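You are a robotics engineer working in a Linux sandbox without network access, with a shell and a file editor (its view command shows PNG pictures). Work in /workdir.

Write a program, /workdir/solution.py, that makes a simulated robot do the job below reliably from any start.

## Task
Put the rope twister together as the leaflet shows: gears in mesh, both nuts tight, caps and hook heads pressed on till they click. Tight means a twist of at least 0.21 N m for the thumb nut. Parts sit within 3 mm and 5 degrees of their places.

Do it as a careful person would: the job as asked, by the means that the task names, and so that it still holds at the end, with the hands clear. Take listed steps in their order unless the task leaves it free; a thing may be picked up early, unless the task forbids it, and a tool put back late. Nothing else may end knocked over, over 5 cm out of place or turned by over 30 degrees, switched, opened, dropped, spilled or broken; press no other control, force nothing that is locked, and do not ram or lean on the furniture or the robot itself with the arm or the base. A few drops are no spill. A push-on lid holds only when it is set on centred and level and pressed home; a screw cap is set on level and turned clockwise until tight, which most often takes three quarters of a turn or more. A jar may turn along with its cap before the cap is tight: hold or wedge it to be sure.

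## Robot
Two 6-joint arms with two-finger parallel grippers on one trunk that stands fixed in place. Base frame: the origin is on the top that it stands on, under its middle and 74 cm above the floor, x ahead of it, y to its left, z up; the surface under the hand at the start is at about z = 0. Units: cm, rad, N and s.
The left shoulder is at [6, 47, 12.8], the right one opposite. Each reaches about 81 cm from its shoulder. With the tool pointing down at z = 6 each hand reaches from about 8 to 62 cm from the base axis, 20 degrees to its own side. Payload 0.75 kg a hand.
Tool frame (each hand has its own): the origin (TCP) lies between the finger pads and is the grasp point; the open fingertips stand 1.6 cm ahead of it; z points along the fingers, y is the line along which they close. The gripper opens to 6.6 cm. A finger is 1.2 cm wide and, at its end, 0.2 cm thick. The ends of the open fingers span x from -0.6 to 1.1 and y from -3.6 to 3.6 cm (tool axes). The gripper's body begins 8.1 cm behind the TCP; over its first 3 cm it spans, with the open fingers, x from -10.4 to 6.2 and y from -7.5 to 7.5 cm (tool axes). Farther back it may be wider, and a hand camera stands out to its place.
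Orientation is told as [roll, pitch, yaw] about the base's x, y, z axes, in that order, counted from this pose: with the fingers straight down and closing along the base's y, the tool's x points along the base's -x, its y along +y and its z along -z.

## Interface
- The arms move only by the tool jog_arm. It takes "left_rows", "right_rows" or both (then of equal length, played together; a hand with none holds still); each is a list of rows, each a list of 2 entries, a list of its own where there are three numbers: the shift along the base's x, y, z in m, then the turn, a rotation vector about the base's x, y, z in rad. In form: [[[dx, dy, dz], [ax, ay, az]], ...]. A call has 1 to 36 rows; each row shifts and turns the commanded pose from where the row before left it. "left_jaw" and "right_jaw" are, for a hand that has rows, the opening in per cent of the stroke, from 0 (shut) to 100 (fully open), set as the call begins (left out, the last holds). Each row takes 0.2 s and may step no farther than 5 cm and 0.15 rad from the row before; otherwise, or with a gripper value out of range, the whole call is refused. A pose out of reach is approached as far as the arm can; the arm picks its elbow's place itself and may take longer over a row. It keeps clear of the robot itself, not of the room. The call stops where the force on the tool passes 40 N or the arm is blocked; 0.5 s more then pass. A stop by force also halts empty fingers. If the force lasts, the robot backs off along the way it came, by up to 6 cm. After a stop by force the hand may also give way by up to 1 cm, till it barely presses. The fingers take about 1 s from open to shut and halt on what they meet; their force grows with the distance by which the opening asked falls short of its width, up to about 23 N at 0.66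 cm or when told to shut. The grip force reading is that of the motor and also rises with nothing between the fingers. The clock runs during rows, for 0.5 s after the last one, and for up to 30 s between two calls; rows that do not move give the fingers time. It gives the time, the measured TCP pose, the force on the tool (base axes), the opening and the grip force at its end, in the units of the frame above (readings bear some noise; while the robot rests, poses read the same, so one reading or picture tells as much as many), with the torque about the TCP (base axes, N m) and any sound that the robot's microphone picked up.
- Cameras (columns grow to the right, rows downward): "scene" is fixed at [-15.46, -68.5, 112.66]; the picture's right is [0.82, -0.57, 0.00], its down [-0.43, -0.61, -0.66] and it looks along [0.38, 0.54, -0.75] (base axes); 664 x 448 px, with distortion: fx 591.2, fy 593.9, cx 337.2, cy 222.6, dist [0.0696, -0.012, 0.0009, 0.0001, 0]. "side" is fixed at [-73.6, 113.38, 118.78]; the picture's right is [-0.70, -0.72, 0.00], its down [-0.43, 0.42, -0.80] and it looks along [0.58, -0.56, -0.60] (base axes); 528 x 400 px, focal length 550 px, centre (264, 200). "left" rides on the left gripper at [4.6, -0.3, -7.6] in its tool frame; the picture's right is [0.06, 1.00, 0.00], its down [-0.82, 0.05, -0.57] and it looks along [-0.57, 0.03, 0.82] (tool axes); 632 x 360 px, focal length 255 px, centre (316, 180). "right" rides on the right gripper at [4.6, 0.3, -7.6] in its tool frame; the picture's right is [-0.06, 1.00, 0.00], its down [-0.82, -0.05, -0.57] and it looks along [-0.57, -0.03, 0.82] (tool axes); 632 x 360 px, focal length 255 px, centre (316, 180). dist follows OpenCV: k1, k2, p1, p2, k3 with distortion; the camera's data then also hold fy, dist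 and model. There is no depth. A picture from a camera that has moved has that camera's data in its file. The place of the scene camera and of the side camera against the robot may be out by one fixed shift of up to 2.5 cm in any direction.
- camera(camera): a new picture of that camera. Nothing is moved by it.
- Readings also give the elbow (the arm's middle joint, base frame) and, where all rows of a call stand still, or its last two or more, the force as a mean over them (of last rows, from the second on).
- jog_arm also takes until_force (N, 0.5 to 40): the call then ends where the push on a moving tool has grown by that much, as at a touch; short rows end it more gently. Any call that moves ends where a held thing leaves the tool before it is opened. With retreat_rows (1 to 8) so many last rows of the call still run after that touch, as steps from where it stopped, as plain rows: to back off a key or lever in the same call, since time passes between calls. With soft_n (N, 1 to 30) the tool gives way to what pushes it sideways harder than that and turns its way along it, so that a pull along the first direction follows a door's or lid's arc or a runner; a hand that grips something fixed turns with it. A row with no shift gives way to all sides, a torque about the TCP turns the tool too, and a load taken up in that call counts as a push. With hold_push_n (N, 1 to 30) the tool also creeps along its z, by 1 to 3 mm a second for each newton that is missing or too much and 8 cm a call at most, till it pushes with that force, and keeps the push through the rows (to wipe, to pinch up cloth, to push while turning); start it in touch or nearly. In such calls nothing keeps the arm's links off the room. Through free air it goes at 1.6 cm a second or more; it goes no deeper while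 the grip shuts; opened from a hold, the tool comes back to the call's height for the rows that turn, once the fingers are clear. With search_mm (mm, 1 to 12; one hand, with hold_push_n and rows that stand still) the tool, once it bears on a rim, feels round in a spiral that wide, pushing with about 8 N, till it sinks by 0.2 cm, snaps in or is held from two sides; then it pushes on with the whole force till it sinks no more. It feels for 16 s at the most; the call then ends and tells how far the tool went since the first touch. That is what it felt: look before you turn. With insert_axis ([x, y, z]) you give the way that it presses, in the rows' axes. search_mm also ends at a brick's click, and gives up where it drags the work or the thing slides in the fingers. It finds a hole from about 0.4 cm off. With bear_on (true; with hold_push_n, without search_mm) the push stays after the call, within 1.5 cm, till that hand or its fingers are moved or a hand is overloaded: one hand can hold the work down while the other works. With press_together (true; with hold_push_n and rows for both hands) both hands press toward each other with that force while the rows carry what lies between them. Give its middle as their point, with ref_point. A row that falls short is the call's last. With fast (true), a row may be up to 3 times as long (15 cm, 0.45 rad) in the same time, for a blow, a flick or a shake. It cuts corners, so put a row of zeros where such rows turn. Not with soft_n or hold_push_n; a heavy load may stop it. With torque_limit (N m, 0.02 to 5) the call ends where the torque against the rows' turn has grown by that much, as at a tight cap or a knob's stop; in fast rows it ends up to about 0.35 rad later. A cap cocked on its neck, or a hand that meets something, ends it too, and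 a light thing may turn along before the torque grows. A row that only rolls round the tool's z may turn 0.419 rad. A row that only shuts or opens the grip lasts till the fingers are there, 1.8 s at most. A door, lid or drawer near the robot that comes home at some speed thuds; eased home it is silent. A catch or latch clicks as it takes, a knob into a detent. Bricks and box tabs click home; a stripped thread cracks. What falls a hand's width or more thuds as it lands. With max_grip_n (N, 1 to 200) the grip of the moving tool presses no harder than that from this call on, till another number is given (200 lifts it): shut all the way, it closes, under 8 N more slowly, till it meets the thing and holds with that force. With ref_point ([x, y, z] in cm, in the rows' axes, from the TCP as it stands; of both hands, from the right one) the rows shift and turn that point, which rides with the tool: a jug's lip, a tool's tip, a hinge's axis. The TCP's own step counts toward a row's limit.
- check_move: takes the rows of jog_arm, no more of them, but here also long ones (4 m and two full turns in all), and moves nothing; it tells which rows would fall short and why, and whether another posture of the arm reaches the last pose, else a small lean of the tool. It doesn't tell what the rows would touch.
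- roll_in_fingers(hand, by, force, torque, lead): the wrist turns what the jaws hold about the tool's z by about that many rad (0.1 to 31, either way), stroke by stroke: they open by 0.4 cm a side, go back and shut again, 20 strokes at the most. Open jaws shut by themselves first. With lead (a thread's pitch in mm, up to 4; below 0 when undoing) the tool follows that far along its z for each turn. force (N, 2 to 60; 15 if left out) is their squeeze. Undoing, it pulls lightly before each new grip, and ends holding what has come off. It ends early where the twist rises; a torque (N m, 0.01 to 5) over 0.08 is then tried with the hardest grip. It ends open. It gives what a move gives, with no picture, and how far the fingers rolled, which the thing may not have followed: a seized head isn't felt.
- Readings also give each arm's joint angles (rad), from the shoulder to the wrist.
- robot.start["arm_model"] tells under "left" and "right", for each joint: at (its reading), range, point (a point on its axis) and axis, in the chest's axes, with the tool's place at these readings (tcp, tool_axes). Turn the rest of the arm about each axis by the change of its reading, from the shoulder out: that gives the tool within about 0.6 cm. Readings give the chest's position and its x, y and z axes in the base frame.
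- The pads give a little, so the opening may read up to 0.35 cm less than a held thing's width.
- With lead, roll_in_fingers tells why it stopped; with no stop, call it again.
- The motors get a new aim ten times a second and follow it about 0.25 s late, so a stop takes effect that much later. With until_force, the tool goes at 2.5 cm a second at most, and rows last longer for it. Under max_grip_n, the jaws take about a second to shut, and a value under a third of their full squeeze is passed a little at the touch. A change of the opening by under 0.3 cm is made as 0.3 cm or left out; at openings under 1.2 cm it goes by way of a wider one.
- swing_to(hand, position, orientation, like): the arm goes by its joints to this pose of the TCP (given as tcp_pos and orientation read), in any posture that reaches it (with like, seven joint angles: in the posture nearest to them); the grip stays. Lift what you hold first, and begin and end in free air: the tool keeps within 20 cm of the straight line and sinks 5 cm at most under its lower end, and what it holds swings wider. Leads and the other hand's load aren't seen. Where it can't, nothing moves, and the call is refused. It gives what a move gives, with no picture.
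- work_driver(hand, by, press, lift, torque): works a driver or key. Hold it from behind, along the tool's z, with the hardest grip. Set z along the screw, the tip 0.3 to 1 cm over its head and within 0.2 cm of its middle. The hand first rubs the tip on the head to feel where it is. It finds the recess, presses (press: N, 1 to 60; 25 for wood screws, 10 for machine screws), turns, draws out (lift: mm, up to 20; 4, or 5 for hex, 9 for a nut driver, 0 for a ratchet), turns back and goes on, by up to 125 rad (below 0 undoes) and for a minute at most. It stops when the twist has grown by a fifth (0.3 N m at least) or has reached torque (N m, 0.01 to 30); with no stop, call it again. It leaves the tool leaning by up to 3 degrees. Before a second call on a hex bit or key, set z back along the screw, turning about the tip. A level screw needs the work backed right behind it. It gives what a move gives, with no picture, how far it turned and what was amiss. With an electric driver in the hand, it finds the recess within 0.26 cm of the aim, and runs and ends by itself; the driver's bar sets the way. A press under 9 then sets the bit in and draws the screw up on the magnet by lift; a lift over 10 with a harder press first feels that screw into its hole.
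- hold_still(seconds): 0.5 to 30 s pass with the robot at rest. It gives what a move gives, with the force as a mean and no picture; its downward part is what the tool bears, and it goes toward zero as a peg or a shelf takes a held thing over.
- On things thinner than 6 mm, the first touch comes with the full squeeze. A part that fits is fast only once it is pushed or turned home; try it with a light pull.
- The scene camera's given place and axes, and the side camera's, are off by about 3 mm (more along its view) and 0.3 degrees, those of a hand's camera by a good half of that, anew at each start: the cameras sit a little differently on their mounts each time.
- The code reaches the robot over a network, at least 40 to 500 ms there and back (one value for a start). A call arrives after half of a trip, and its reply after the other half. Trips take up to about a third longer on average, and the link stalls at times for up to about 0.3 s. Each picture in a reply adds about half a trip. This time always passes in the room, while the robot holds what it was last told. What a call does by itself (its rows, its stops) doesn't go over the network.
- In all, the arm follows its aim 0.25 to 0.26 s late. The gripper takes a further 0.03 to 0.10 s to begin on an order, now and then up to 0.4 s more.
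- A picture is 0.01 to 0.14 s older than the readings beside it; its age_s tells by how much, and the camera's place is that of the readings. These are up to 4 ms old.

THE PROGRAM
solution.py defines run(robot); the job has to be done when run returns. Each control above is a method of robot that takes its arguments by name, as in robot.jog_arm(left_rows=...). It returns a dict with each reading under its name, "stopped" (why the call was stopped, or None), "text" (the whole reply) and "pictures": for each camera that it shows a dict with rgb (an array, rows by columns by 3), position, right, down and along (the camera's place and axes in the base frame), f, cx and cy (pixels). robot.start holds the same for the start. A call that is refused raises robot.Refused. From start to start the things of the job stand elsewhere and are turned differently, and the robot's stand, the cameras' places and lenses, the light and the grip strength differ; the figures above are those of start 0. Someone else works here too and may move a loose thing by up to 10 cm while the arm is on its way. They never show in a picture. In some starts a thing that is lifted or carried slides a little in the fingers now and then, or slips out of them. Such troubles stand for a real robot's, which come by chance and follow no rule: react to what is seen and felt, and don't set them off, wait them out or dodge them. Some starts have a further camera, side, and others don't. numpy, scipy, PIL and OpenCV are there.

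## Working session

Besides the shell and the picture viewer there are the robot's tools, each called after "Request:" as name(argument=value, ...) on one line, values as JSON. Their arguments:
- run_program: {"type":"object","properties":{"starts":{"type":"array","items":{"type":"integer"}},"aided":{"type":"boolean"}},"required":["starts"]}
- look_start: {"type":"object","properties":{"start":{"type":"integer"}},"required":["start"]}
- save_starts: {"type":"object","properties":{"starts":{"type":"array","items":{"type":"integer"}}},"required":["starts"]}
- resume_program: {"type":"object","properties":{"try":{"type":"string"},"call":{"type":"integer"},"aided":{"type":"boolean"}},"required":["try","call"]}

Start 0 reads:
t: 0.0
left_tcp_pos: [33.68, 28.78, 29.44]
left_orientation: [0.005, 0.007, 0.0]
left_force: [0.4, 0.0, -0.3]
left_moment: [-0.01, -0.01, 0.02]
left_opening: 6.59
left_grasp_force: 0.1
left_joint angles: [0.581, -0.065, 0.0, 1.424, 0.002, 1.792, 0.581]
left_elbow: [9.29, 44.82, 43.1]
right_tcp_pos: [35.12, -4.68, 23.46]
right_orientation: [-0.012, 0.007, 0.002]
right_force: [-0.1, -1.5, -1.5]
right_moment: [0.04, -0.03, 0.03]
right_opening: 6.59
right_grasp_force: 0.0
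right_joint angles: [0.969, 0.709, 0.0, 0.461, 0.0, 1.988, 0.965]
right_elbow: [19.59, -27.19, 31.71]
chest position: [0.01, 0.01, 12.8]
chest axes: [[1.0, 0.0, 0.0], [0.0, 1.0, 0.0], [0.0, 0.0, 1.0]]
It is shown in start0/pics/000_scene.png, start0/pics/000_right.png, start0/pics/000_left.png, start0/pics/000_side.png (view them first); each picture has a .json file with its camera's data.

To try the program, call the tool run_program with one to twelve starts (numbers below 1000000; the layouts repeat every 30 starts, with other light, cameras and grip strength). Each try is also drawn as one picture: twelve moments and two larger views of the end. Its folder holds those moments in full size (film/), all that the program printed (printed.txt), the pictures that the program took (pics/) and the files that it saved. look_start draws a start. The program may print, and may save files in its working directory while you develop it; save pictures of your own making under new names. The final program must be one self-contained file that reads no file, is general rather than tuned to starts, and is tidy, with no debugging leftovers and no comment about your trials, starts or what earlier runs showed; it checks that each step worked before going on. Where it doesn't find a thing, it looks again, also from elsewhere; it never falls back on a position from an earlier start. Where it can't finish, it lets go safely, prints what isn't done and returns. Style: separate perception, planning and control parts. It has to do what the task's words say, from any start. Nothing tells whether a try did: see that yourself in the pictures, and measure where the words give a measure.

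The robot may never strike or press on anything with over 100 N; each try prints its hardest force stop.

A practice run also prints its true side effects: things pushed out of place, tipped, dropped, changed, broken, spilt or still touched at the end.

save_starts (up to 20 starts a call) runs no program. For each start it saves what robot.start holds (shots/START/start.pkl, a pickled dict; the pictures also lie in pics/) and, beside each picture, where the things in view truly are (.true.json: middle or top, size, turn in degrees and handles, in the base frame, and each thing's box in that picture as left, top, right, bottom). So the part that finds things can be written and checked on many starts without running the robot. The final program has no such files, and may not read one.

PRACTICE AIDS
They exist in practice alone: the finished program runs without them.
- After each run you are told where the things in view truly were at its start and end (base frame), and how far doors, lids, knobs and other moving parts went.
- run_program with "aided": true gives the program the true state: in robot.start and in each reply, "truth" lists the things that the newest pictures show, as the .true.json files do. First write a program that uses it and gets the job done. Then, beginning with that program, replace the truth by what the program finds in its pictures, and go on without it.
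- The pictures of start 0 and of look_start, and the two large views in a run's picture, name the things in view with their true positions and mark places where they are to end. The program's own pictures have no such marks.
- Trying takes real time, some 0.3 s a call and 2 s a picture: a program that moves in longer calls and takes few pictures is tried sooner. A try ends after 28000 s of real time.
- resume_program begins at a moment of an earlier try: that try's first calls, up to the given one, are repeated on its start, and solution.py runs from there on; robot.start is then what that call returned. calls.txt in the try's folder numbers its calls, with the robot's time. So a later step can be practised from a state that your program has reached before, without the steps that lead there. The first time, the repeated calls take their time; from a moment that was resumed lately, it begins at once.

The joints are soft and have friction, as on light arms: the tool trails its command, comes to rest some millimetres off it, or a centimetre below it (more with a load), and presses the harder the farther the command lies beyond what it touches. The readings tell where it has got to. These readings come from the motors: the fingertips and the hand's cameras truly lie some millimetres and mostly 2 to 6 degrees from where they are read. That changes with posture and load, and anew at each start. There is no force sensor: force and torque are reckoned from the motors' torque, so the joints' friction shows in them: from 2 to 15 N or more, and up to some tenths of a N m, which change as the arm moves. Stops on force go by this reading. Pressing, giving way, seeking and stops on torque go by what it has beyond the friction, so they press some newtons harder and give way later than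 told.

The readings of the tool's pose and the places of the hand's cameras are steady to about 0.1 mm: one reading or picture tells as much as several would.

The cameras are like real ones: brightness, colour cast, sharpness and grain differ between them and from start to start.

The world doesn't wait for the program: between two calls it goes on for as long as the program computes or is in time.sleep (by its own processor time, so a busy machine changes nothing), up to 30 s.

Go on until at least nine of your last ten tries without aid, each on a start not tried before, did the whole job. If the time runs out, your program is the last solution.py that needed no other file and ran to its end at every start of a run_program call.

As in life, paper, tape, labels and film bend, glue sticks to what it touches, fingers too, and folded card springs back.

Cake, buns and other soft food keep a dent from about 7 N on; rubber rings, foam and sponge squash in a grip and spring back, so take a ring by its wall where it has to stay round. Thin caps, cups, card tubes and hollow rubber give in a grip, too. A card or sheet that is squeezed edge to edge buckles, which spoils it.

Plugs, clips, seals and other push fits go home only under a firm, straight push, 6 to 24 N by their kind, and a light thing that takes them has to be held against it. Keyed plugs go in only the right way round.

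```bash
cd /workdir; ls -laR . | head -50; nproc; free -g; python3 -c "import numpy, scipy, cv2, PIL; print(numpy.__version__, scipy.__version__, cv2.__version__, PIL.__version__)"; pip list 2>/dev/null
```

```text
.:
total 16
drwxr-xr-x  4 agent agent 4096 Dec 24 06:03 .
drwxr-xr-x 22 root  root  4096 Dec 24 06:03 ..
drwxr-xr-x  2 agent agent 4096 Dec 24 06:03 pics
drwxr-xr-x  3 agent agent 4096 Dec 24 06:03 start0

./pics:
total 8
drwxr-xr-x 2 agent agent 4096 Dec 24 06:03 .
drwxr-xr-x 4 agent agent 4096 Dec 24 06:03 ..

./start0:
total 12
drwxr-xr-x 3 agent agent 4096 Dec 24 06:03 .
drwxr-xr-x 4 agent agent 4096 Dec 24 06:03 ..
drwxr-xr-x 2 agent agent 4096 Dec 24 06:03 pics

./start0/pics:
total 1412
drwxr-xr-x 2 agent agent   4096 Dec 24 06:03 .
drwxr-xr-x 3 agent agent   4096 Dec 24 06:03 ..
-rw-r--r-- 1 agent agent    193 Jan  1  1970 000_left.json
-rw-r--r-- 1 agent agent 293322 Jan  1  1970 000_left.png
-rw-r--r-- 1 agent agent    194 Jan  1  1970 000_right.json
-rw-r--r-- 1 agent agent 308984 Jan  1  1970 000_right.png
-rw-r--r-- 1 agent agent    274 Jan  1  1970 000_scene.json
-rw-r--r-- 1 agent agent 461509 Jan  1  1970 000_scene.png
-rw-r--r-- 1 agent agent    198 Jan  1  1970 000_side.json
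-rw-r--r-- 1 agent agent 350476 Jan  1  1970 000_side.png
2
               total        used        free      shared  buff/cache   available
Mem:               3           0           3           0           0           3
Swap:              0           0           0
2.3.5 1.16.1 4.12.0 12.3.0
```

View /workdir/start0/pics/000_scene.png

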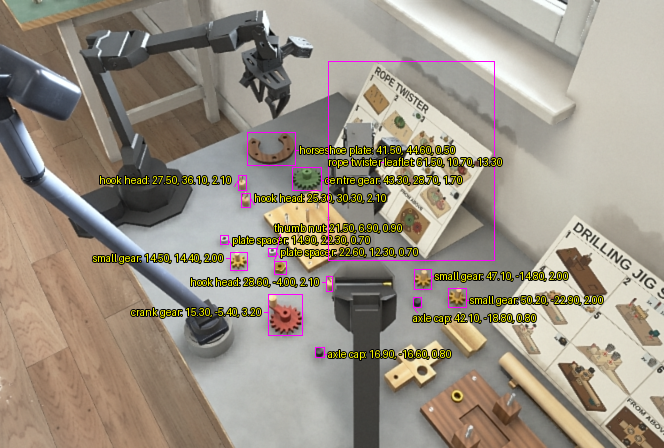

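View /workdir/start0/pics/000_right.png

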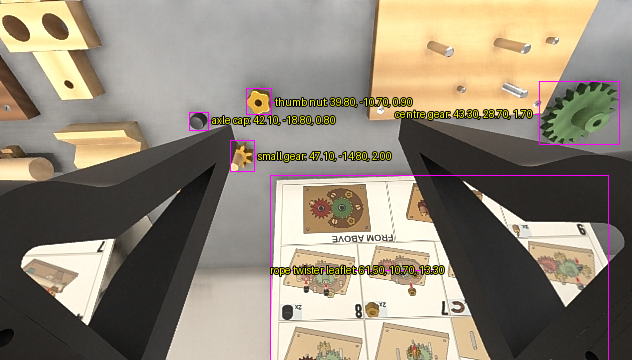

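View /workdir/start0/pics/000_left.png

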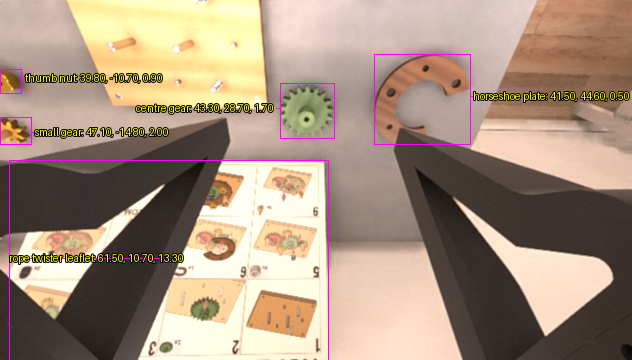

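View /workdir/start0/pics/000_side.png

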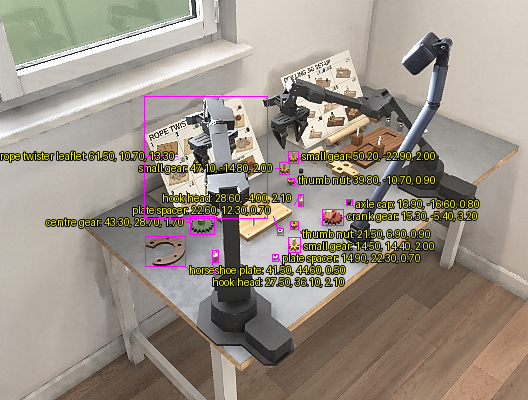

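Request:
save_starts(starts=[0,1,2,3,4,5,6,7,8,9,10,11,12,13,14,15,16,17,18,19])

```text
shots/0: start.pkl, pics/000_scene.true.json, pics/000_right.true.json, pics/000_left.true.json, pics/000_side.true.json
shots/1: start.pkl, pics/000_scene.true.json, pics/000_right.true.json, pics/000_left.true.json, pics/000_side.true.json
shots/2: start.pkl, pics/000_scene.true.json, pics/000_right.true.json, pics/000_left.true.json, pics/000_side.true.json
shots/3: start.pkl, pics/000_scene.true.json, pics/000_right.true.json, pics/000_left.true.json, pics/000_side.true.json
shots/4: start.pkl, pics/000_scene.true.json, pics/000_right.true.json, pics/000_left.true.json, pics/000_side.true.json
shots/5: start.pkl, pics/000_scene.true.json, pics/000_right.true.json, pics/000_left.true.json, pics/000_side.true.json
shots/6: start.pkl, pics/000_scene.true.json, pics/000_right.true.json, pics/000_left.true.json, pics/000_side.true.json
shots/7: start.pkl, pics/000_scene.true.json, pics/000_right.true.json, pics/000_left.true.json, pics/000_side.true.json
shots/8: start.pkl, pics/000_scene.true.json, pics/000_right.true.json, pics/000_left.true.json, pics/000_side.true.json
shots/9: start.pkl, pics/000_scene.true.json, pics/000_right.true.json, pics/000_left.true.json, pics/000_side.true.json
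shots/10: start.pkl, pics/000_scene.true.json, pics/000_right.true.json, pics/000_left.true.json, pics/000_side.true.json
shots/11: start.pkl, pics/000_scene.true.json, pics/000_right.true.json, pics/000_left.true.json, pics/000_side.true.json
shots/12: start.pkl, pics/000_scene.true.json, pics/000_right.true.json, pics/000_left.true.json, pics/000_side.true.json
shots/13: start.pkl, pics/000_scene.true.json, pics/000_right.true.json, pics/000_left.true.json, pics/000_side.true.json
shots/14: start.pkl, pics/000_scene.true.json, pics/000_right.true.json, pics/000_left.true.json, pics/000_side.true.json
shots/15: start.pkl, pics/000_scene.true.json, pics/000_right.true.json, pics/000_left.true.json, pics/000_side.true.json
shots/16: start.pkl, pics/000_scene.true.json, pics/000_right.true.json, pics/000_left.true.json, pics/000_side.true.json
shots/17: start.pkl, pics/000_scene.true.json, pics/000_right.true.json, pics/000_left.true.json, pics/000_side.true.json
shots/18: start.pkl, pics/000_scene.true.json, pics/000_right.true.json, pics/000_left.true.json, pics/000_side.true.json
shots/19: start.pkl, pics/000_scene.true.json, pics/000_right.true.json, pics/000_left.true.json, pics/000_side.true.json
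```

```bash
cd /workdir; cat shots/0/pics/000_scene.true.json; echo; python3 -c "
import pickle
d=pickle.load(open('shots/0/start.pkl','rb'))
for k,v in d.items():
    if k=='pictures':
        for c,p in v.items(): print(c,{a:(b if a!='rgb' else b.shape) for a,b in p.items()})
    else: print(k,':',v)
"
```

```text
{"time_s": 0.0, "things": [{"name": "centre gear", "centre": [43.3, 28.7, 1.7], "size": [7.9, 7.8, 3.4], "yaw": -22.0, "tilt": 0, "foot_top_z": [0.0, 3.4], "box": [292, 167, 321, 190]}, {"name": "crank gear", "centre": [15.3, -5.4, 3.2], "size": [7.8, 7.1, 6.4], "yaw": 108.0, "tilt": 0, "foot_top_z": [0.0, 6.4], "box": [268, 294, 302, 335]}, {"name": "horseshoe plate", "centre": [41.5, 44.6, 0.5], "size": [11.5, 13.4, 1.0], "yaw": 70.0, "tilt": 0, "foot_top_z": [0.0, 1.0], "box": [247, 132, 295, 165]}, {"name": "small gear", "centre": [14.5, 14.4, 2.0], "size": [3.9, 3.9, 4.0], "yaw": -165.0, "tilt": 0, "foot_top_z": [0.0, 4.0], "box": [230, 252, 247, 270]}, {"name": "small gear", "centre": [50.2, -22.9, 2.0], "size": [3.9, 3.9, 4.0], "yaw": 91.0, "tilt": 0, "foot_top_z": [0.0, 4.0], "box": [448, 288, 466, 307]}, {"name": "small gear", "centre": [47.1, -14.8, 2.0], "size": [3.9, 3.9, 4.0], "yaw": -169.0, "tilt": 0, "foot_top_z": [0.0, 4.0], "box": [414, 269, 431, 289]}, {"name": "plate spacer", "centre": [14.9, 22.3, 0.7], "size": [1.8, 1.8, 1.3], "yaw": 126.0, "tilt": 0, "foot_top_z": [0.0, 1.3], "box": [220, 235, 228, 244]}, {"name": "plate spacer", "centre": [22.6, 12.3, 0.7], "size": [1.8, 1.8, 1.3], "yaw": -148.0, "tilt": 0, "foot_top_z": [0.0, 1.3], "box": [268, 248, 276, 256]}, {"name": "hook head", "centre": [27.5, 36.1, 2.1], "size": [2.0, 2.0, 4.1], "yaw": 37.0, "tilt": 0, "foot_top_z": [0.0, 4.1], "box": [238, 175, 246, 190]}, {"name": "hook head",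 "centre": [28.6, -4.0, 2.1], "size": [2.0, 2.0, 4.1], "yaw": 110.0, "tilt": 0, "foot_top_z": [0.0, 4.1], "box": [326, 276, 332, 291]}, {"name": "hook head", "centre": [25.3, 30.3, 2.1], "size": [2.0, 2.0, 4.1], "yaw": -17.0, "tilt": 0, "foot_top_z": [0.0, 4.1], "box": [241, 193, 250, 207]}, {"name": "thumb nut", "centre": [21.5, 6.9, 0.9], "size": [2.9, 2.9, 1.8], "yaw": -101.0, "tilt": 0, "foot_top_z": [0.0, 1.8], "box": [274, 261, 286, 274]}, {"name": "axle cap", "centre": [16.9, -16.6, 0.8], "size": [1.8, 1.8, 1.6], "yaw": 61.0, "tilt": 0, "foot_top_z": [0.0, 1.6], "box": [315, 347, 324, 357]}, {"name": "thumb nut", "centre": [39.8, -10.7, 0.9], "size": [2.9, 2.9, 1.8], "yaw": 122.0, "tilt": 0, "foot_top_z": [0.0, 1.8]}, {"name": "axle cap", "centre": [42.1, -18.8, 0.8], "size": [1.8, 1.8, 1.6], "yaw": -101.0, "tilt": 0, "foot_top_z": [0.0, 1.6], "box": [413, 297, 421, 307]}, {"name": "rope twister leaflet", "centre": [61.5, 10.7, 13.3], "size": [42.0, 19.3, 26.5], "yaw": -90.0, "tilt": 0, "foot_top_z": [0.0, 26.5], "box": [328, 61, 494, 260]}]}
stopped : None
text : t: 0.0
left_tcp_pos: [33.68, 28.78, 29.44]
left_orientation: [0.005, 0.007, 0.0]
left_force: [0.4, 0.0, -0.3]
left_moment: [-0.01, -0.01, 0.02]
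left_opening: 6.59
left_grasp_force: 0.1
left_joint angles: [0.581, -0.065, 0.0, 1.424, 0.002, 1.792, 0.581]
left_elbow: [9.29, 44.82, 43.1]
right_tcp_pos: [35.12, -4.68, 23.46]
right_orientation: [-0.012, 0.007, 0.002]
right_force: [-0.1, -1.5, -1.5]
right_moment: [0.04, -0.03, 0.03]
right_opening: 6.59
right_grasp_force: 0.0
right_joint angles: [0.969, 0.709, 0.0, 0.461, 0.0, 1.988, 0.965]
right_elbow: [19.59, -27.19, 31.71]
chest position: [0.01, 0.01, 12.8]
chest axes: [[1.0, 0.0, 0.0], [0.0, 1.0, 0.0], [0.0, 0.0, 1.0]]
t : 0.0
left_tcp_pos : [33.68, 28.78, 29.44]
left_orientation : [0.005, 0.007, 0.0]
left_force : [0.4, 0.0, -0.3]
left_moment : [-0.01, -0.01, 0.02]
left_opening : 6.59
left_grasp_force : 0.1
left_joint angles : [0.581, -0.065, 0.0, 1.424, 0.002, 1.792, 0.581]
left_elbow : [9.29, 44.82, 43.1]
right_tcp_pos : [35.12, -4.68, 23.46]
right_orientation : [-0.012, 0.007, 0.002]
right_force : [-0.1, -1.5, -1.5]
right_moment : [0.04, -0.03, 0.03]
right_opening : 6.59
right_grasp_force : 0.0
right_joint angles : [0.969, 0.709, 0.0, 0.461, 0.0, 1.988, 0.965]
right_elbow : [19.59, -27.19, 31.71]
chest position : [0.01, 0.01, 12.8]
chest axes : [[1.0, 0.0, 0.0], [0.0, 1.0, 0.0], [0.0, 0.0, 1.0]]
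scene {'position': array([-15.46, -68.5 , 112.66]), 'right': array([ 0.8185, -0.5745,  0.    ]), 'down': array([-0.4297, -0.6122, -0.6638]), 'along': array([ 0.3814,  0.5433, -0.7479]), 'f': 591.2, 'cx': 337.2, 'cy': 222.6, 'fy': 593.9, 'dist': array([ 0.0696, -0.012 ,  0.0009,  0.0001,  0.    ]), 'model': 'radial', 'age_s': 0.112, 'rgb': (448, 664, 3)}
right {'position': array([30.53, -4.31, 31.1 ]), 'right': array([ 0.0601,  0.9981, -0.0123]), 'down': array([ 0.8214, -0.0424,  0.5688]), 'along': array([ 0.5671, -0.0443, -0.8224]), 'f': 255.0, 'cx': 316.0, 'cy': 180.0, 'age_s': 0.1, 'rgb': (360, 632, 3)}
left {'position': array([29.1 , 28.5 , 37.09]), 'right': array([-0.0582,  0.9983,  0.0048]), 'down': array([0.8214, 0.0451, 0.5686]), 'along': array([ 0.5675,  0.0371, -0.8226]), 'f': 255.0, 'cx': 316.0, 'cy': 180.0, 'age_s': 0.103, 'rgb': (360, 632, 3)}
side {'position': array([-73.6 , 113.38, 118.78]), 'right': array([-0.6959, -0.7182,  0.    ]), 'down': array([-0.4286,  0.4153, -0.8024]), 'along': array([ 0.5762, -0.5583, -0.5968]), 'f': 549.5, 'cx': 264.0, 'cy': 200.0, 'age_s': 0.114, 'rgb': (400, 528, 3)}
arm_model : {'left': {'at': [0.58172, -0.06475, 0.0, 1.42367, 0.00087, 1.79228, 0.58137], 'range': [[-3.05433, 3.05433], [-1.81514, 1.22173], [0.0, 0.0], [0.03491, 3.10669], [-3.05433, 3.05433], [-1.8326, 2.19911], [-3.05433, 3.05433]], 'point': [[6.0, 47.0, -4.8], [6.0, 47.0, 0.0], [6.0, 47.0, 0.0], [9.34, 44.8, 30.33], [25.68, 34.06, 34.53], [33.85, 28.69, 36.63], [33.76, 28.73, 26.16]], 'axis': [[0.0, 0.0, -1.0], [0.5495, 0.8355, 0.0], [0.0, 0.0, 0.0], [0.5495, 0.8355, 0.0], [-0.8168, 0.5372, -0.2103], [0.5496, 0.8354, -0.0009], [0.0085, -0.0045, 1.0]], 'slides': [False, False, False, False, False, False, False], 'tcp': [33.69, 28.78, 16.66], 'tool_axes': [[-1.0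, -0.0002, 0.0077], [-0.0002, 1.0, 0.0045], [-0.0077, 0.0045, -1.0]]}, 'right': {'at': [0.96813, 0.70878, 0.0, 0.46024, 0.00035, 1.98723, 0.96587], 'range': [[-3.05433, 3.05433], [-1.81514, 1.22173], [0.0, 0.0], [0.03491, 3.10669], [-3.05433, 3.05433], [-1.8326, 2.19911], [-3.05433, 3.05433]], 'point': [[6.0, -47.0, -4.8], [6.0, -47.0, 0.0], [6.0, -47.0, 0.0], [19.63, -27.19, 18.9], [30.06, -12.02, 26.72], [35.28, -4.44, 30.64], [35.19, -4.57, 20.16]], 'axis': [[0.0, 0.0, 1.0], [-0.8238, 0.5668, 0.0], [0.0, 0.0, 0.0], [-0.8238, 0.5668, 0.0], [0.5217, 0.7582, 0.3911], [-0.8239, 0.5667, 0.0003], [-0.0086, -0.0119, -0.9999]], 'slides': [False, False, False, False, False, False, False], 'tcp': [35.12, -4.68, 10.66], 'tool_axes': [[-1.0, -0.0016, 0.0078], [-0.0017, 0.9999, -0.0119], [-0.0078, -0.0119, -0.9999]]}}
```

Request:
save_starts(starts=[20,21,22,23,24,25,26,27,28,29])

```text
shots/20: start.pkl, pics/000_scene.true.json, pics/000_right.true.json, pics/000_left.true.json, pics/000_side.true.json
shots/21: start.pkl, pics/000_scene.true.json, pics/000_right.true.json, pics/000_left.true.json, pics/000_side.true.json
shots/22: start.pkl, pics/000_scene.true.json, pics/000_right.true.json, pics/000_left.true.json, pics/000_side.true.json
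shots/23: start.pkl, pics/000_scene.true.json, pics/000_right.true.json, pics/000_left.true.json, pics/000_side.true.json
shots/24: start.pkl, pics/000_scene.true.json, pics/000_right.true.json, pics/000_left.true.json, pics/000_side.true.json
shots/25: start.pkl, pics/000_scene.true.json, pics/000_right.true.json, pics/000_left.true.json, pics/000_side.true.json
shots/26: start.pkl, pics/000_scene.true.json, pics/000_right.true.json, pics/000_left.true.json, pics/000_side.true.json
shots/27: start.pkl, pics/000_scene.true.json, pics/000_right.true.json, pics/000_left.true.json, pics/000_side.true.json
shots/28: start.pkl, pics/000_scene.true.json, pics/000_right.true.json, pics/000_left.true.json, pics/000_side.true.json
shots/29: start.pkl, pics/000_scene.true.json, pics/000_right.true.json, pics/000_left.true.json, pics/000_side.true.json
```

```bash
cd /workdir; mkdir -p tmp tools; cat > tools/mont.py <<'EOF'
import sys, cv2, numpy as np
def mont(ims, cols):
    h=max(i.shape[0] for i in ims); w=max(i.shape[1] for i in ims)
    rows=(len(ims)+cols-1)//cols
    out=np.zeros((rows*h,cols*w,3),np.uint8)
    for k,i in enumerate(ims):
        if i.ndim==2: i=cv2.cvtColor(i,cv2.COLOR_GRAY2BGR)
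        out[(k//cols)*h:(k//cols)*h+i.shape[0],(k%cols)*w:(k%cols)*w+i.shape[1]]=i
    return out
if __name__=='__main__':
    out=sys.argv[1]; cols=int(sys.argv[2]); s=float(sys.argv[3])
    ims=[]
    for f in sys.argv[4:]:
        i=cv2.imread(f)
        if s!=1: i=cv2.resize(i,None,fx=s,fy=s,interpolation=cv2.INTER_CUBIC if s>1 else cv2.INTER_AREA)
        cv2.putText(i,f[-28:],(3,12),0,0.4,(0,255,255),1)
        ims.append(i)
    cv2.imwrite(out,mont(ims,cols))
EOF
python3 tools/mont.py tmp/m.png 3 1 shots/{1,2,3,4,5,6}/pics/000_scene.png
python3 - <<'EOF'
import json,glob
for s in range(30):
    th={}
    for f in sorted(glob.glob(f'shots/{s}/pics/*.true.json')):
        for t in json.load(open(f))['things']:
            th[(t['name'],tuple(t['centre']))]=t
    print(s,len(th),' '.join(f"{k[0].split()[0][:4]}({k[1][0]:.0f},{k[1][1]:.0f})" for k in sorted(th)))
EOF
```

```text
0 16 axle(17,-17) axle(42,-19) cent(43,29) cran(15,-5) hook(25,30) hook(28,36) hook(29,-4) hors(42,45) plat(15,22) plat(23,12) rope(62,11) smal(14,14) smal(47,-15) smal(50,-23) thum(22,7) thum(40,-11)
1 16 axle(22,15) axle(46,25) cent(9,32) cran(19,0) dowe(47,-48) hook(15,20) hook(47,30) hook(48,10) hors(42,45) plat(19,35) plat(22,21) smal(32,-12) smal(34,3) smal(44,0) thum(17,13) thum(29,-5)
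2 16 axle(25,-0) axle(35,-6) cent(34,30) cran(25,-8) hook(24,23) hook(45,-6) hook(48,34) hors(22,45) plat(23,33) plat(47,15) rope(62,13) smal(19,18) smal(26,-18) smal(40,-20) thum(16,1) thum(47,-15)
3 16 axle(26,33) axle(52,-9) cent(2,33) cran(18,-1) dowe(42,-48) hook(20,12) hook(20,32) hook(39,-10) hors(30,50) plat(13,34) plat(33,31) smal(14,10) smal(28,-11) smal(40,2) thum(15,18) thum(18,-17)
4 16 axle(26,-4) axle(47,2) cent(22,34) cran(20,19) dowe(47,-53) hook(26,44) hook(34,47) hook(47,-6) hors(38,34) plat(22,11) plat(46,21) smal(30,-21) smal(39,-5) smal(54,-21) thum(21,2) thum(29,-8)
5 16 axle(11,1) axle(28,40) cent(23,31) cran(19,-12) dowe(47,-53) hook(33,42) hook(45,22) hook(48,8) hors(44,34) plat(16,28) plat(28,44) smal(16,2) smal(39,-14) smal(51,-20) thum(20,17) thum(38,-4)
6 16 axle(33,-0) axle(42,-6) cent(21,37) cran(16,17) dowe(47,-53) hook(26,0) hook(29,36) hook(46,5) hors(41,35) plat(27,25) plat(31,46) smal(18,6) smal(26,-5) smal(38,-22) thum(21,0) thum(37,-6)
7 16 axle(38,-7) axle(52,-14) cent(15,33) cran(25,-5) dowe(47,-53) hook(24,38) hook(42,-2) hook(45,23) hors(41,35) plat(12,12) plat(17,10) smal(23,18) smal(42,-18) smal(57,-17) thum(31,-15) thum(42,-12)
8 16 axle(13,-2) axle(36,-15) cent(22,27) cran(24,-2) dowe(47,-53) hook(31,34) hook(32,27) hook(42,-2) hors(44,40) plat(8,34) plat(23,17) smal(29,-12) smal(33,-21) smal(42,-14) thum(18,14) thum(38,-4)
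9 16 axle(23,3) axle(46,2) cent(15,25) cran(40,-10) dowe(47,-53) hook(35,33) hook(43,43) hook(48,-11) hors(22,43) plat(26,34) plat(47,13) smal(29,-4) smal(30,-19) smal(38,-21) thum(16,13) thum(24,16)
10 16 axle(32,-14) axle(39,5) cent(37,33) cran(14,-12) dowe(42,-48) hook(17,16) hook(25,-14) hook(36,-1) hors(37,47) plat(13,27) plat(19,44) smal(10,18) smal(15,9) smal(24,-6) thum(37,-6) thum(45,-15)
11 16 axle(47,-17) axle(58,-14) cent(25,40) cran(44,28) guid(32,-31) hook(15,10) hook(16,-1) hook(17,16) hors(50,47) plat(8,35) plat(48,14) smal(21,-10) smal(32,-21) smal(46,-12) thum(21,5) thum(48,-5)
12 16 axle(41,-22) axle(48,2) cent(20,9) cran(25,-5) guid(32,-31) hook(13,29) hook(16,20) hook(46,15) hors(37,39) plat(20,22) plat(37,26) smal(44,-5) smal(47,26) smal(52,-21) thum(16,-8) thum(29,-13)
13 16 axle(14,21) axle(16,2) cent(20,28) cran(24,-6) guid(32,-31) hook(9,32) hook(27,43) hook(30,31) hors(42,34) plat(21,16) plat(46,5) smal(36,-5) smal(37,-17) smal(45,-0) thum(20,-14) thum(44,-16)
14 16 axle(24,-1) axle(46,4) cent(21,36) cran(11,-3) dowe(47,-48) hook(33,2) hook(38,3) hook(40,-2) hors(43,46) plat(18,45) plat(29,33) smal(17,20) smal(28,-14) smal(42,-8) thum(33,-5) thum(51,-14)
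15 16 axle(39,-12) axle(45,15) cent(34,28) cran(11,10) dowe(47,-53) hook(19,6) hook(44,1) hook(56,-20) hors(44,43) plat(23,33) plat(24,28) smal(26,-5) smal(42,-21) smal(44,6) thum(19,-9) thum(30,-14)
16 16 axle(45,-2) axle(47,2) cent(15,30) cran(26,-0) dowe(47,-48) hook(38,2) hook(43,-10) hook(46,25) hors(39,40) plat(23,34) plat(26,46) smal(20,10) smal(36,-4) smal(63,-7) thum(19,18) thum(29,-11)
17 16 axle(10,-8) axle(48,13) cent(12,15) cran(21,-8) dowe(47,-53) hook(15,37) hook(35,-12) hook(47,7) hors(42,46) plat(22,38) plat(22,22) smal(19,6) smal(41,-4) smal(47,-19) thum(13,4) thum(34,-23)
18 16 axle(23,10) axle(47,23) cent(16,20) cran(30,-7) dowe(47,-53) hook(14,7) hook(22,32) hook(38,-6) hors(44,34) plat(28,35) plat(30,46) smal(32,29) smal(34,-20) smal(46,-2) thum(20,-9) thum(40,-22)
19 16 axle(30,-7) axle(35,-3) cent(16,26) cran(20,4) dowe(47,-53) hook(18,16) hook(22,43) hook(36,46) hors(41,35) plat(29,38) plat(30,26) smal(23,-6) smal(29,-21) smal(46,-20) thum(12,-10) thum(43,-9)
20 16 axle(42,-9) axle(48,8) cent(31,32) cran(14,12) hook(32,-5) hook(44,14) hook(47,32) hors(47,45) plat(20,6) plat(24,13) rope(62,12) smal(31,-22) smal(47,2) smal(48,-18) thum(28,-3) thum(58,-20)
21 16 axle(30,29) axle(30,-14) cent(7,26) cran(54,-16) dowe(47,-53) hook(20,3) hook(32,43) hook(44,20) hors(43,34) plat(22,49) plat(33,32) smal(15,12) smal(18,-22) smal(30,-7) thum(35,-11) thum(38,-6)
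22 16 axle(43,-19) axle(47,-12) cent(17,28) cran(12,6) guid(32,-31) hook(20,-8) hook(24,2) hook(30,45) hors(42,39) plat(24,13) plat(29,32) smal(35,-4) smal(41,-11) smal(47,0) thum(25,-22) thum(37,-21)
23 16 axle(18,16) axle(43,-9) cent(19,28) cran(21,-3) dowe(47,-53) hook(25,11) hook(31,-2) hook(55,-5) hors(39,34) plat(21,38) plat(29,32) smal(36,-11) smal(38,-19) smal(49,-18) thum(18,9) thum(45,-0)
24 16 axle(22,2) axle(42,-3) cent(17,12) cran(22,-6) dowe(47,-53) hook(23,20) hook(25,28) hook(47,14) hors(41,36) plat(14,33) plat(17,38) smal(35,-2) smal(42,-10) smal(49,-17) thum(8,5) thum(35,-18)
25 16 axle(32,-7) axle(46,0) cent(20,22) cran(18,5) dowe(47,-53) hook(28,37) hook(30,31) hook(30,43) hors(42,34) plat(20,32) plat(37,44) smal(23,-8) smal(37,-15) smal(56,-16) thum(28,-14) thum(47,7)
26 16 axle(34,1) axle(39,-5) cent(11,22) cran(23,-7) dowe(47,-53) hook(26,32) hook(34,39) hook(46,5) hors(47,45) plat(16,37) plat(36,28) smal(17,7) smal(25,12) smal(48,-13) thum(30,-20) thum(38,-14)
27 16 axle(17,-2) axle(45,-6) cent(10,31) cran(36,-7) dowe(47,-53) hook(20,44) hook(33,30) hook(41,-22) hors(43,33) plat(25,32) plat(29,38) smal(30,-22) smal(45,-16) smal(51,-8) thum(19,3) thum(50,-22)
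28 16 axle(30,-11) axle(47,-22) cent(18,10) cran(27,-20) guid(32,-31) hook(16,19) hook(44,35) hook(47,16) hors(38,46) plat(29,29) plat(44,28) smal(20,-4) smal(29,-4) smal(37,-18) thum(38,-10) thum(44,-4)
29 16 axle(24,-10) axle(42,33) cent(12,21) cran(19,-4) dowe(47,-53) hook(23,27) hook(30,-12) hook(31,-5) hors(39,44) plat(22,46) plat(33,31) smal(22,18) smal(38,-12) smal(56,-16) thum(15,-18) thum(44,-12)
```

View /workdir/tmp/m.png

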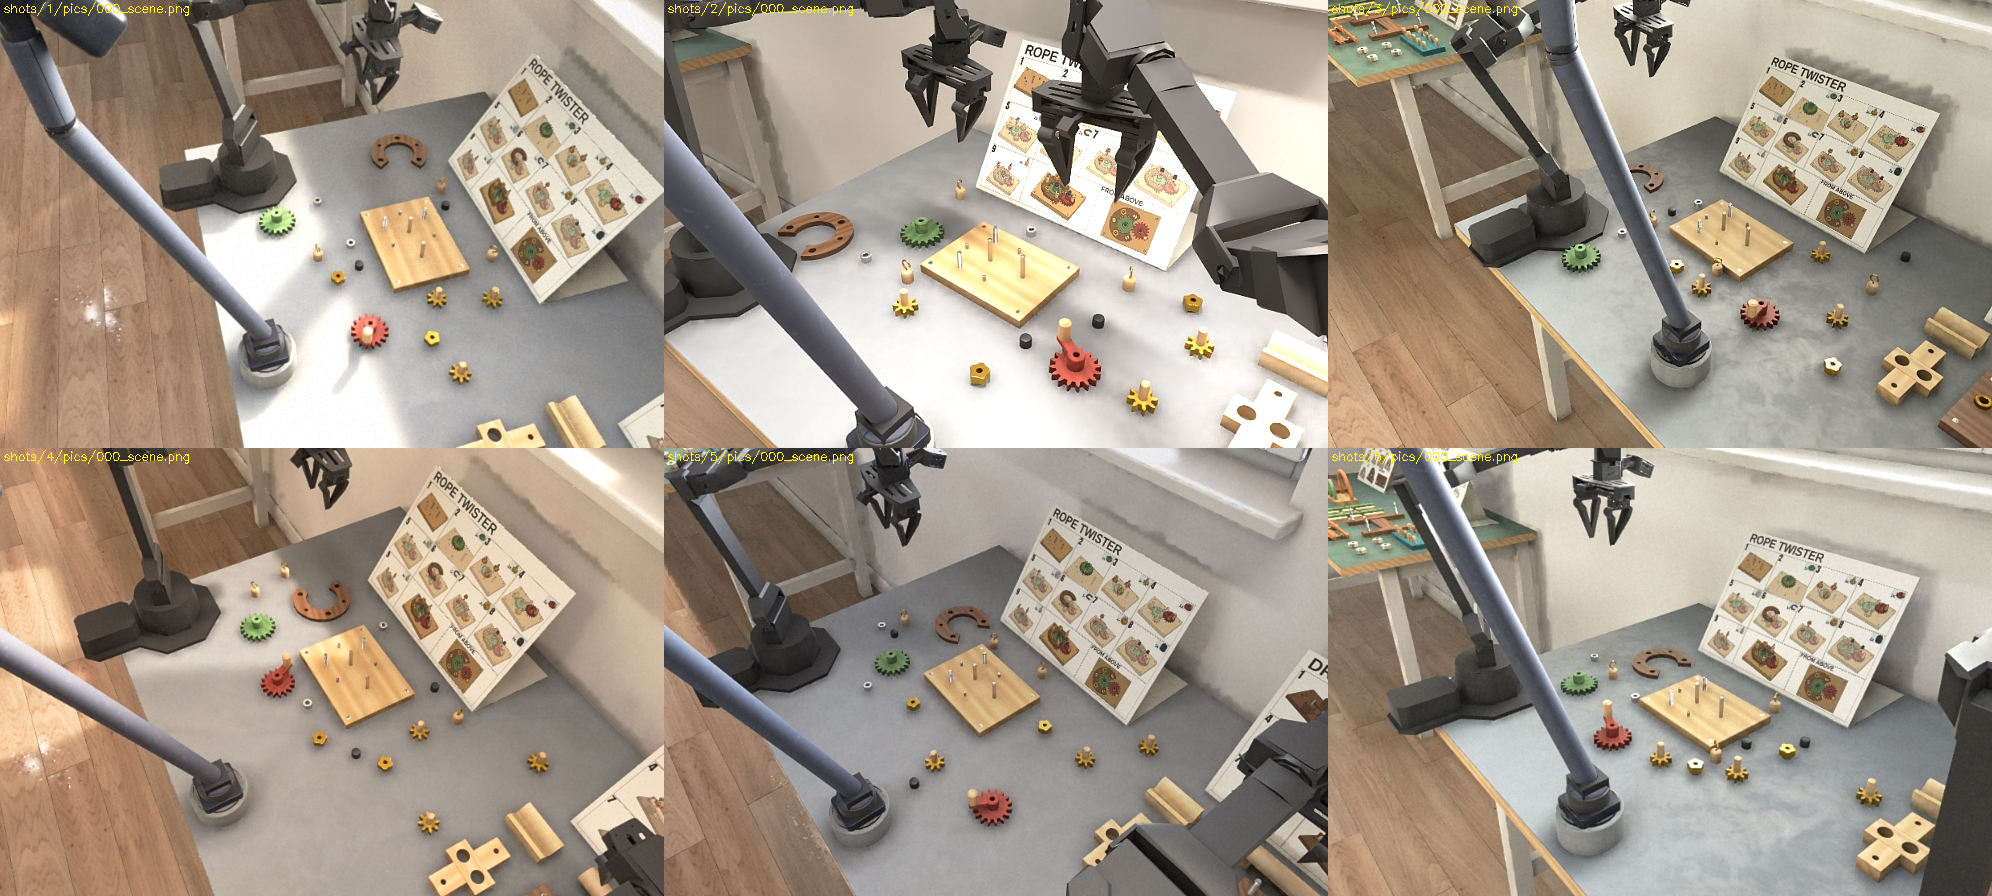

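```bash
cd /workdir; cat > solution.py <<'EOF'
import numpy as np, os, sys, time
from scipy.spatial.transform import Rotation as Rot
R0=np.diag([-1.,1,-1])
def rot(o): return Rot.from_euler('xyz',o).as_matrix()@R0
def run(robot):
    print(os.getcwd(), sys.version, os.path.exists('/workdir/tools'), [m for m in dir(robot)])
    st=robot.start
    cur={h:(np.array(st[h+'_tcp_pos']),Rot.from_euler('xyz',st[h+'_orientation'])) for h in ('left','right')}
    def go(h,p,o,jaw=None):
        p=np.array(p,float); r=Rot.from_euler('xyz',o)
        d=p-cur[h][0]; rv=(r*cur[h][1].inv()).as_rotvec()
        n=int(max(np.ceil(np.linalg.norm(d)/3),np.ceil(np.linalg.norm(rv)/0.12),1))
        rows=[[list(d/n/100),list(rv/n)]]*n
        kw={h+'_rows':rows}
        if jaw is not None: kw[h+'_jaw']=jaw
        t=time.time()
        a=robot.jog_arm(**kw)
        print('---',h,p,o,time.time()-t,list(a['pictures']))
        print(a['text'])
        cur[h]=(p,r)
        return a
    go('right',[35,-25,25],[0,0,0])
    go('left',[40,22,26],[0,-0.35,0])
    robot.camera(camera='left')
    go('left',[48,20,22],[0,-0.35,0])
    robot.camera(camera='left')
    go('left',[48,8,22],[0,-0.35,0],0)
    robot.camera(camera='left')
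    go('left',[46,8,16],[0,-0.35,0])
    robot.camera(camera='left')
    go('left',[33,15,14],[0,0,0],100)
    a=robot.camera(camera='left')
    print(a['text'], a.keys())
    a=robot.camera(camera='scene')
EOF
```

```text
(no output)
```

Request:
run_program(starts=[0], aided=true)

```text
start 0: the program ran to its end; ended at 11 s after 12 calls; force stops 0; side effects: none; picture: runs/003_start0/film.png
truly, at the start (base frame, cm): centre gear middle [43.3, 28.7, 1.7], turned -22.0 degrees; crank gear middle [15.3, -5.4, 3.2], turned 108.0 degrees; horseshoe plate middle [41.5, 44.6, 0.5], turned 70.0 degrees; small gear middle [14.5, 14.4, 2.0], turned -165.0 degrees; small gear middle [50.2, -22.9, 2.0], turned 91.0 degrees; small gear middle [47.1, -14.8, 2.0], turned -169.0 degrees; plate spacer middle [14.9, 22.3, 0.7], turned 126.0 degrees; plate spacer middle [22.6, 12.3, 0.7], turned -148.0 degrees; hook head middle [27.5, 36.1, 2.1], turned 37.0 degrees; hook head middle [28.6, -4.0, 2.1], turned 110.0 degrees; hook head middle [25.3, 30.3, 2.1], turned -17.0 degrees; thumb nut middle [21.5, 6.9, 0.9], turned -101.0 degrees; axle cap middle [16.9, -16.6, 0.8], turned 61.0 degrees; thumb nut middle [39.8, -10.7, 0.9], turned 122.0 degrees; axle cap middle [42.1, -18.8, 0.8], turned -101.0 degrees; rope twister leaflet middle [61.5, 10.7, 13.3], turned -90.0 degrees
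truly, at the end (base frame, cm): centre gear middle [43.3, 28.7, 1.7], turned -22.0 degrees; crank gear middle [15.3, -5.4, 3.2], turned 108.0 degrees; horseshoe plate middle [41.5, 44.6, 0.5], turned 70.0 degrees; small gear middle [14.5, 14.4, 2.0], turned -165.0 degrees; small gear middle [50.2, -22.9, 2.0], turned 91.0 degrees; small gear middle [47.1, -14.8, 2.0], turned -169.0 degrees; plate spacer middle [14.9, 22.3, 0.7], turned 126.0 degrees; plate spacer middle [22.6, 12.3, 0.7], turned -148.0 degrees; hook head middle [27.5, 36.1, 2.1], turned 37.0 degrees; hook head middle [28.6, -4.0, 2.1], turned 110.0 degrees; hook head middle [25.3, 30.3, 2.1], turned -17.0 degrees; thumb nut middle [21.5, 6.9, 0.9], turned -101.0 degrees; axle cap middle [16.9, -16.6, 0.8], turned 61.0 degrees; thumb nut middle [39.8, -10.7, 0.9], turned 122.0 degrees; axle cap middle [42.1, -18.8, 0.8], turned -101.0 degrees; guide bridge middle [31.5, -30.8, 1.1], turned -90.0 degrees
], [0.0, 1.0, 0.0], [0.0, 0.0, 1.0]]
--- left [48.  8. 22.] [0, -0.35, 0] 0.5527129173278809 []
t: 6.9
left_tcp_pos: [47.84, 8.25, 21.67]
left_orientation: [-0.002, -0.348, -0.002]
left_force: [-10.8, 11.7, -7.7]
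left_moment: [-0.15, -0.01, -0.04]
left_opening: 0.0
left_grasp_force: 17.6
left_joint angles: [0.834, 0.665, 0.0, 0.646, -0.251, 1.59, 0.796]
left_elbow: [21.58, 29.81, 32.68]
right_tcp_pos: [35.12, -24.92, 25.04]
right_orientation: [-0.005, 0.012, 0.0]
right_force: [5.7, 4.6, 3.0]
right_moment: [-0.13, 0.1, -0.03]
right_opening: 6.59
right_grasp_force: 0.1
right_joint angles: [0.646, 0.031, 0.0, 1.459, 0.003, 1.665, 0.646]
right_elbow: [11.51, -42.81, 42.61]
left joints allow a turn about the tool's z of: [3.84, -2.269]
chest position: [0.01, 0.01, 12.8]
chest axes: [[1.0, 0.0, 0.0], [0.0, 1.0, 0.0], [0.0, 0.0, 1.0]]
--- left [46.  8. 16.] [0, -0.35, 0] 0.46906352043151855 []
t: 8.4
left_tcp_pos: [46.0, 8.08, 13.76]
left_orientation: [0.028, -0.325, -0.007]
left_force: [10.7, -11.1, 1.7]
left_moment: [0.11, 0.09, 0.02]
left_opening: 0.0
left_grasp_force: 18.1
left_joint angles: [0.864, 0.6, 0.0, 1.019, -0.269, 1.335, 0.901]
left_elbow: [20.2, 30.39, 34.18]
right_tcp_pos: [35.12, -24.93, 25.05]
right_orientation: [-0.005, 0.012, 0.0]
right_force: [5.7, 4.9, 2.3]
right_moment: [-0.13, 0.07, -0.04]
right_opening: 6.59
right_grasp_force: 0.0
right_joint angles: [0.646, 0.031, 0.0, 1.459, 0.003, 1.665, 0.646]
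right_elbow: [11.51, -42.81, 42.61]
left joints allow a turn about the tool's z of: [3.84, -2.094]
chest position: [0.01, 0.01, 12.8]
chest axes: [[1.0, 0.0, 0.0], [0.0, 1.0, 0.0], [0.0, 0.0, 1.0]]
--- left [33. 15. 14.] [0, 0, 0] 0.5821559429168701 []
t: 10.3
left_tcp_pos: [33.22, 14.95, 12.94]
left_orientation: [0.019, 0.005, 0.002]
left_force: [7.2, -8.4, 0.2]
left_moment: [-0.14, -0.17, -0.01]
left_opening: 6.59
left_grasp_force: 0.1
left_joint angles: [0.871, 0.255, 0.0, 1.566, -0.007, 1.34, 0.873]
left_elbow: [14.59, 36.8, 40.29]
right_tcp_pos: [35.16, -24.94, 25.05]
right_orientation: [-0.004, 0.011, -0.002]
right_force: [5.0, 4.6, 3.4]
right_moment: [-0.18, 0.14, -0.02]
right_opening: 6.59
right_grasp_force: 0.0
right_joint angles: [0.646, 0.03, 0.0, 1.459, 0.005, 1.662, 0.646]
right_elbow: [11.5, -42.91, 42.59]
left joints allow a turn about the tool's z of: [3.84, -2.094]
chest position: [0.01, 0.01, 12.8]
chest axes: [[1.0, 0.0, 0.0], [0.0, 1.0, 0.0], [0.0, 0.0, 1.0]]
taken dict_keys(['stopped', 'text', 'taken', 'truth', 'pictures'])
```

```bash
cd /workdir; ls -R runs | head -60; head -c 2500 runs/003_start0/printed.txt; cat runs/003_start0/calls.txt
```

```text
runs:
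003_start0

runs/003_start0:
calls.txt
film
film.png
pics
printed.txt
solution.py

runs/003_start0/film:
00_0s.png
01_0s.png
02_5s.png
03_5s.png
04_5s.png
05_10s.png
06_10s.png
07_11s.png
08_11s.png
09_11s.png
10_11s.png
11_11s.png

runs/003_start0/pics:
000_left.json
000_left.png
000_right.json
000_right.png
000_scene.json
000_scene.png
000_side.json
000_side.png
003_left.json
003_left.png
006_left.json
006_left.png
008_left.json
008_left.png
010_left.json
010_left.png
013_left.json
013_left.png
014_scene.json
014_scene.png
/workdir/runs/003_start0 3.13.15 (main, Aug  5 2026, 12:25:43) [GCC 15.3.0] True ['Refused', '__class__', '__delattr__', '__dict__', '__dir__', '__doc__', '__eq__', '__firstlineno__', '__format__', '__ge__', '__getattr__', '__getattribute__', '__getstate__', '__gt__', '__hash__', '__init__', '__init_subclass__', '__le__', '__lt__', '__module__', '__ne__', '__new__', '__reduce__', '__reduce_ex__', '__repr__', '__setattr__', '__sizeof__', '__static_attributes__', '__str__', '__subclasshook__', '__weakref__', '_answer', '_n', 'start']
--- right [ 35. -25.  25.] [0, 0, 0] 0.7136023044586182 []
t: 2.0
left_tcp_pos: [33.67, 28.77, 29.43]
left_orientation: [0.005, 0.007, 0.0]
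left_force: [1.3, -1.5, 1.4]
left_moment: [0.05, 0.1, 0.0]
left_opening: 6.59
left_grasp_force: 0.0
left_joint angles: [0.581, -0.065, 0.0, 1.424, 0.002, 1.792, 0.581]
left_elbow: [9.29, 44.82, 43.1]
right_tcp_pos: [35.15, -24.81, 25.07]
right_orientation: [-0.005, 0.012, 0.002]
right_force: [6.0, 4.9, 3.8]
right_moment: [-0.1, 0.17, 0.03]
right_opening: 6.59
right_grasp_force: 0.1
right_joint angles: [0.649, 0.035, 0.0, 1.454, 0.003, 1.667, 0.648]
right_elbow: [11.61, -42.8, 42.6]
right joints allow a turn about the tool's z of: [2.269, -3.665]
chest position: [0.01, 0.01, 12.8]
chest axes: [[1.0, 0.0, 0.0], [0.0, 1.0, 0.0], [0.0, 0.0, 1.0]]
--- left [40. 22. 26.] [0, -0.35, 0] 0.5029046535491943 []
t: 3.5
left_tcp_pos: [39.81, 22.03, 26.66]
left_orientation: [-0.014, -0.351, 0.0]
left_force: [0.9, -0.6, 5.3]
left_moment: [0.05, 0.16, 0.02]
left_opening: 6.59
left_grasp_force: 0.0
left_joint angles: [0.742, 0.023, 0.0, 1.456, -0.227, 1.395, 0.747]
left_elbow: [10.91, 42.5, 42.7]
right_tcp_pos: [35.14, -24.89, 25.03]
right_orientation: [-0.005, 0.012, 0.0]
right_force: [6.8, 5.4, 3.9]
right_moment: [-0.14, 0.11, -0.02]
right_opening: 6.59
right_grasp_force: 0.1
right_joint angles: [0.648, 0.033, 0.0, 1.457, 0.003, 1.665, 0.646]
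right_elbow: [11.61, -42.8, 42.6]
left joints allow a turn about the tool's z of: [3.665, -2.269]
chest position: [0.01, 0.01, 12.8]
chest axes: [[1.0, 0.0, 0.0], [0.0, 1.0, 0.0], [0.0, 0.0, 1.0]]
--- left [48. 20. 22.] [0, -0.35, 0] 0.5222399234771729 []
t: 5.2
left_tcp_pos: [47.46, 20.23, 21.92]
left_orientation: [0.002, -0.346, -0.005]
left_force: [-8.3, 6.0, -5.1]
left_moment: [0.17, 0.13, 0.06]
left_opening: 6.59
left_grasp_force: 0.0
left_joint angles: [0.658, 0.274, 0.0, 1.276, -0.215, 1.319, 0.677]
left_elbow: [17.02, 38.5, 40.08]
right_tcp_pos: [35.13, -24.9,1 2.0 s jog_arm
2 3.5 s jog_arm
3 3.6 s camera
4 5.2 s jog_arm
5 5.3 s camera
6 6.9 s jog_arm
7 7.0 s camera
8 8.4 s jog_arm
9 8.5 s camera
10 10.3 s jog_arm
11 10.4 s camera
12 10.6 s camera
```

View /workdir/runs/003_start0/film.png

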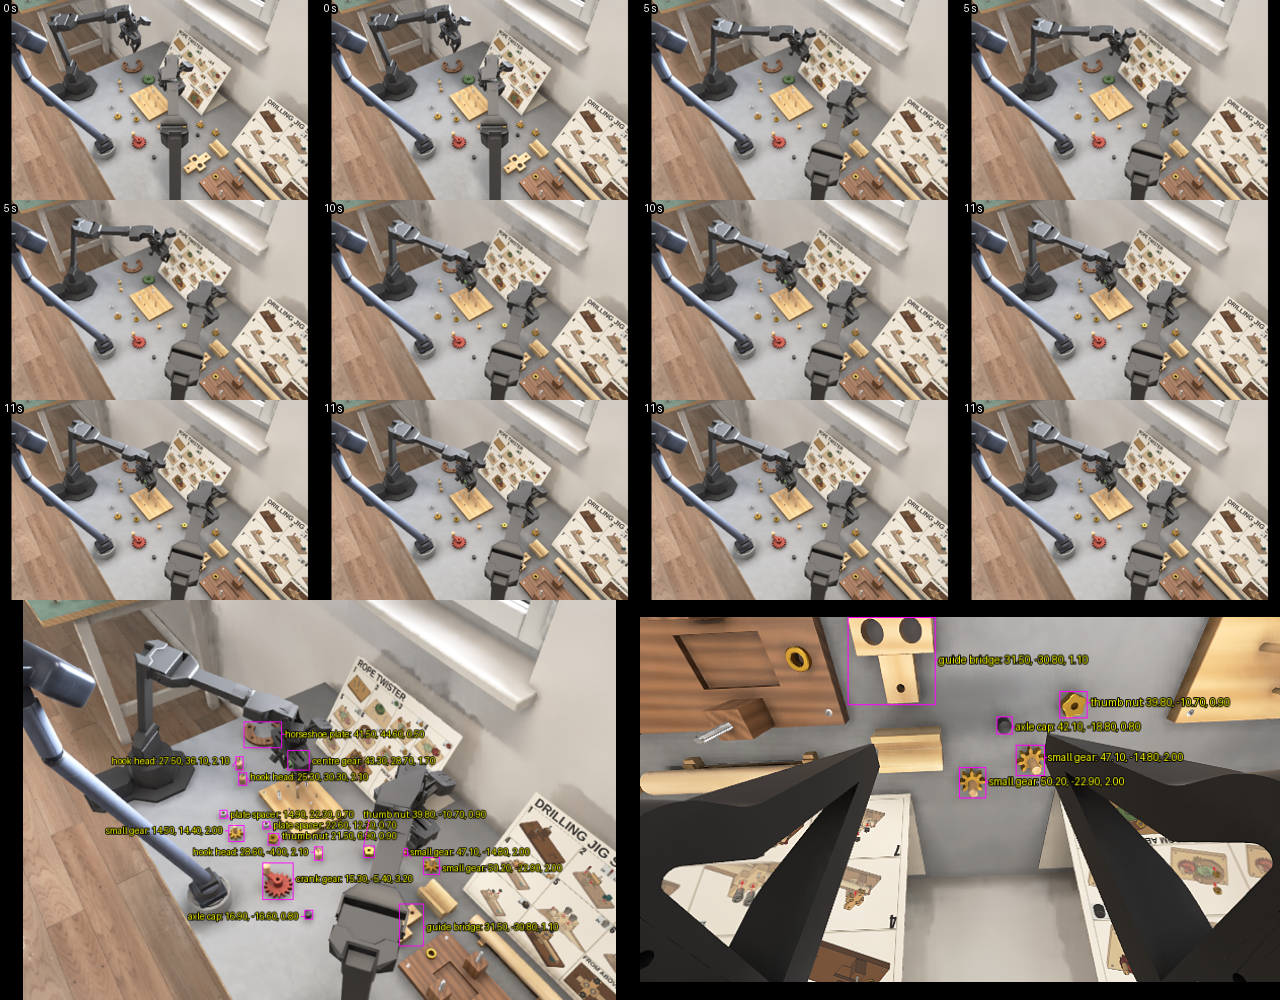

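```bash
cd /workdir; python3 - <<'EOF'
import cv2,sys
sys.path.insert(0,'tools')
from mont import mont
ims=[cv2.resize(cv2.rotate(cv2.imread(f'runs/003_start0/pics/{n}_left.png'),cv2.ROTATE_180),None,fx=1.5,fy=1.5,interpolation=cv2.INTER_CUBIC) for n in ('003','006','008','010','013')]
cv2.imwrite('tmp/m.png',mont(ims,2))
EOF
```

```text
(no output)
```

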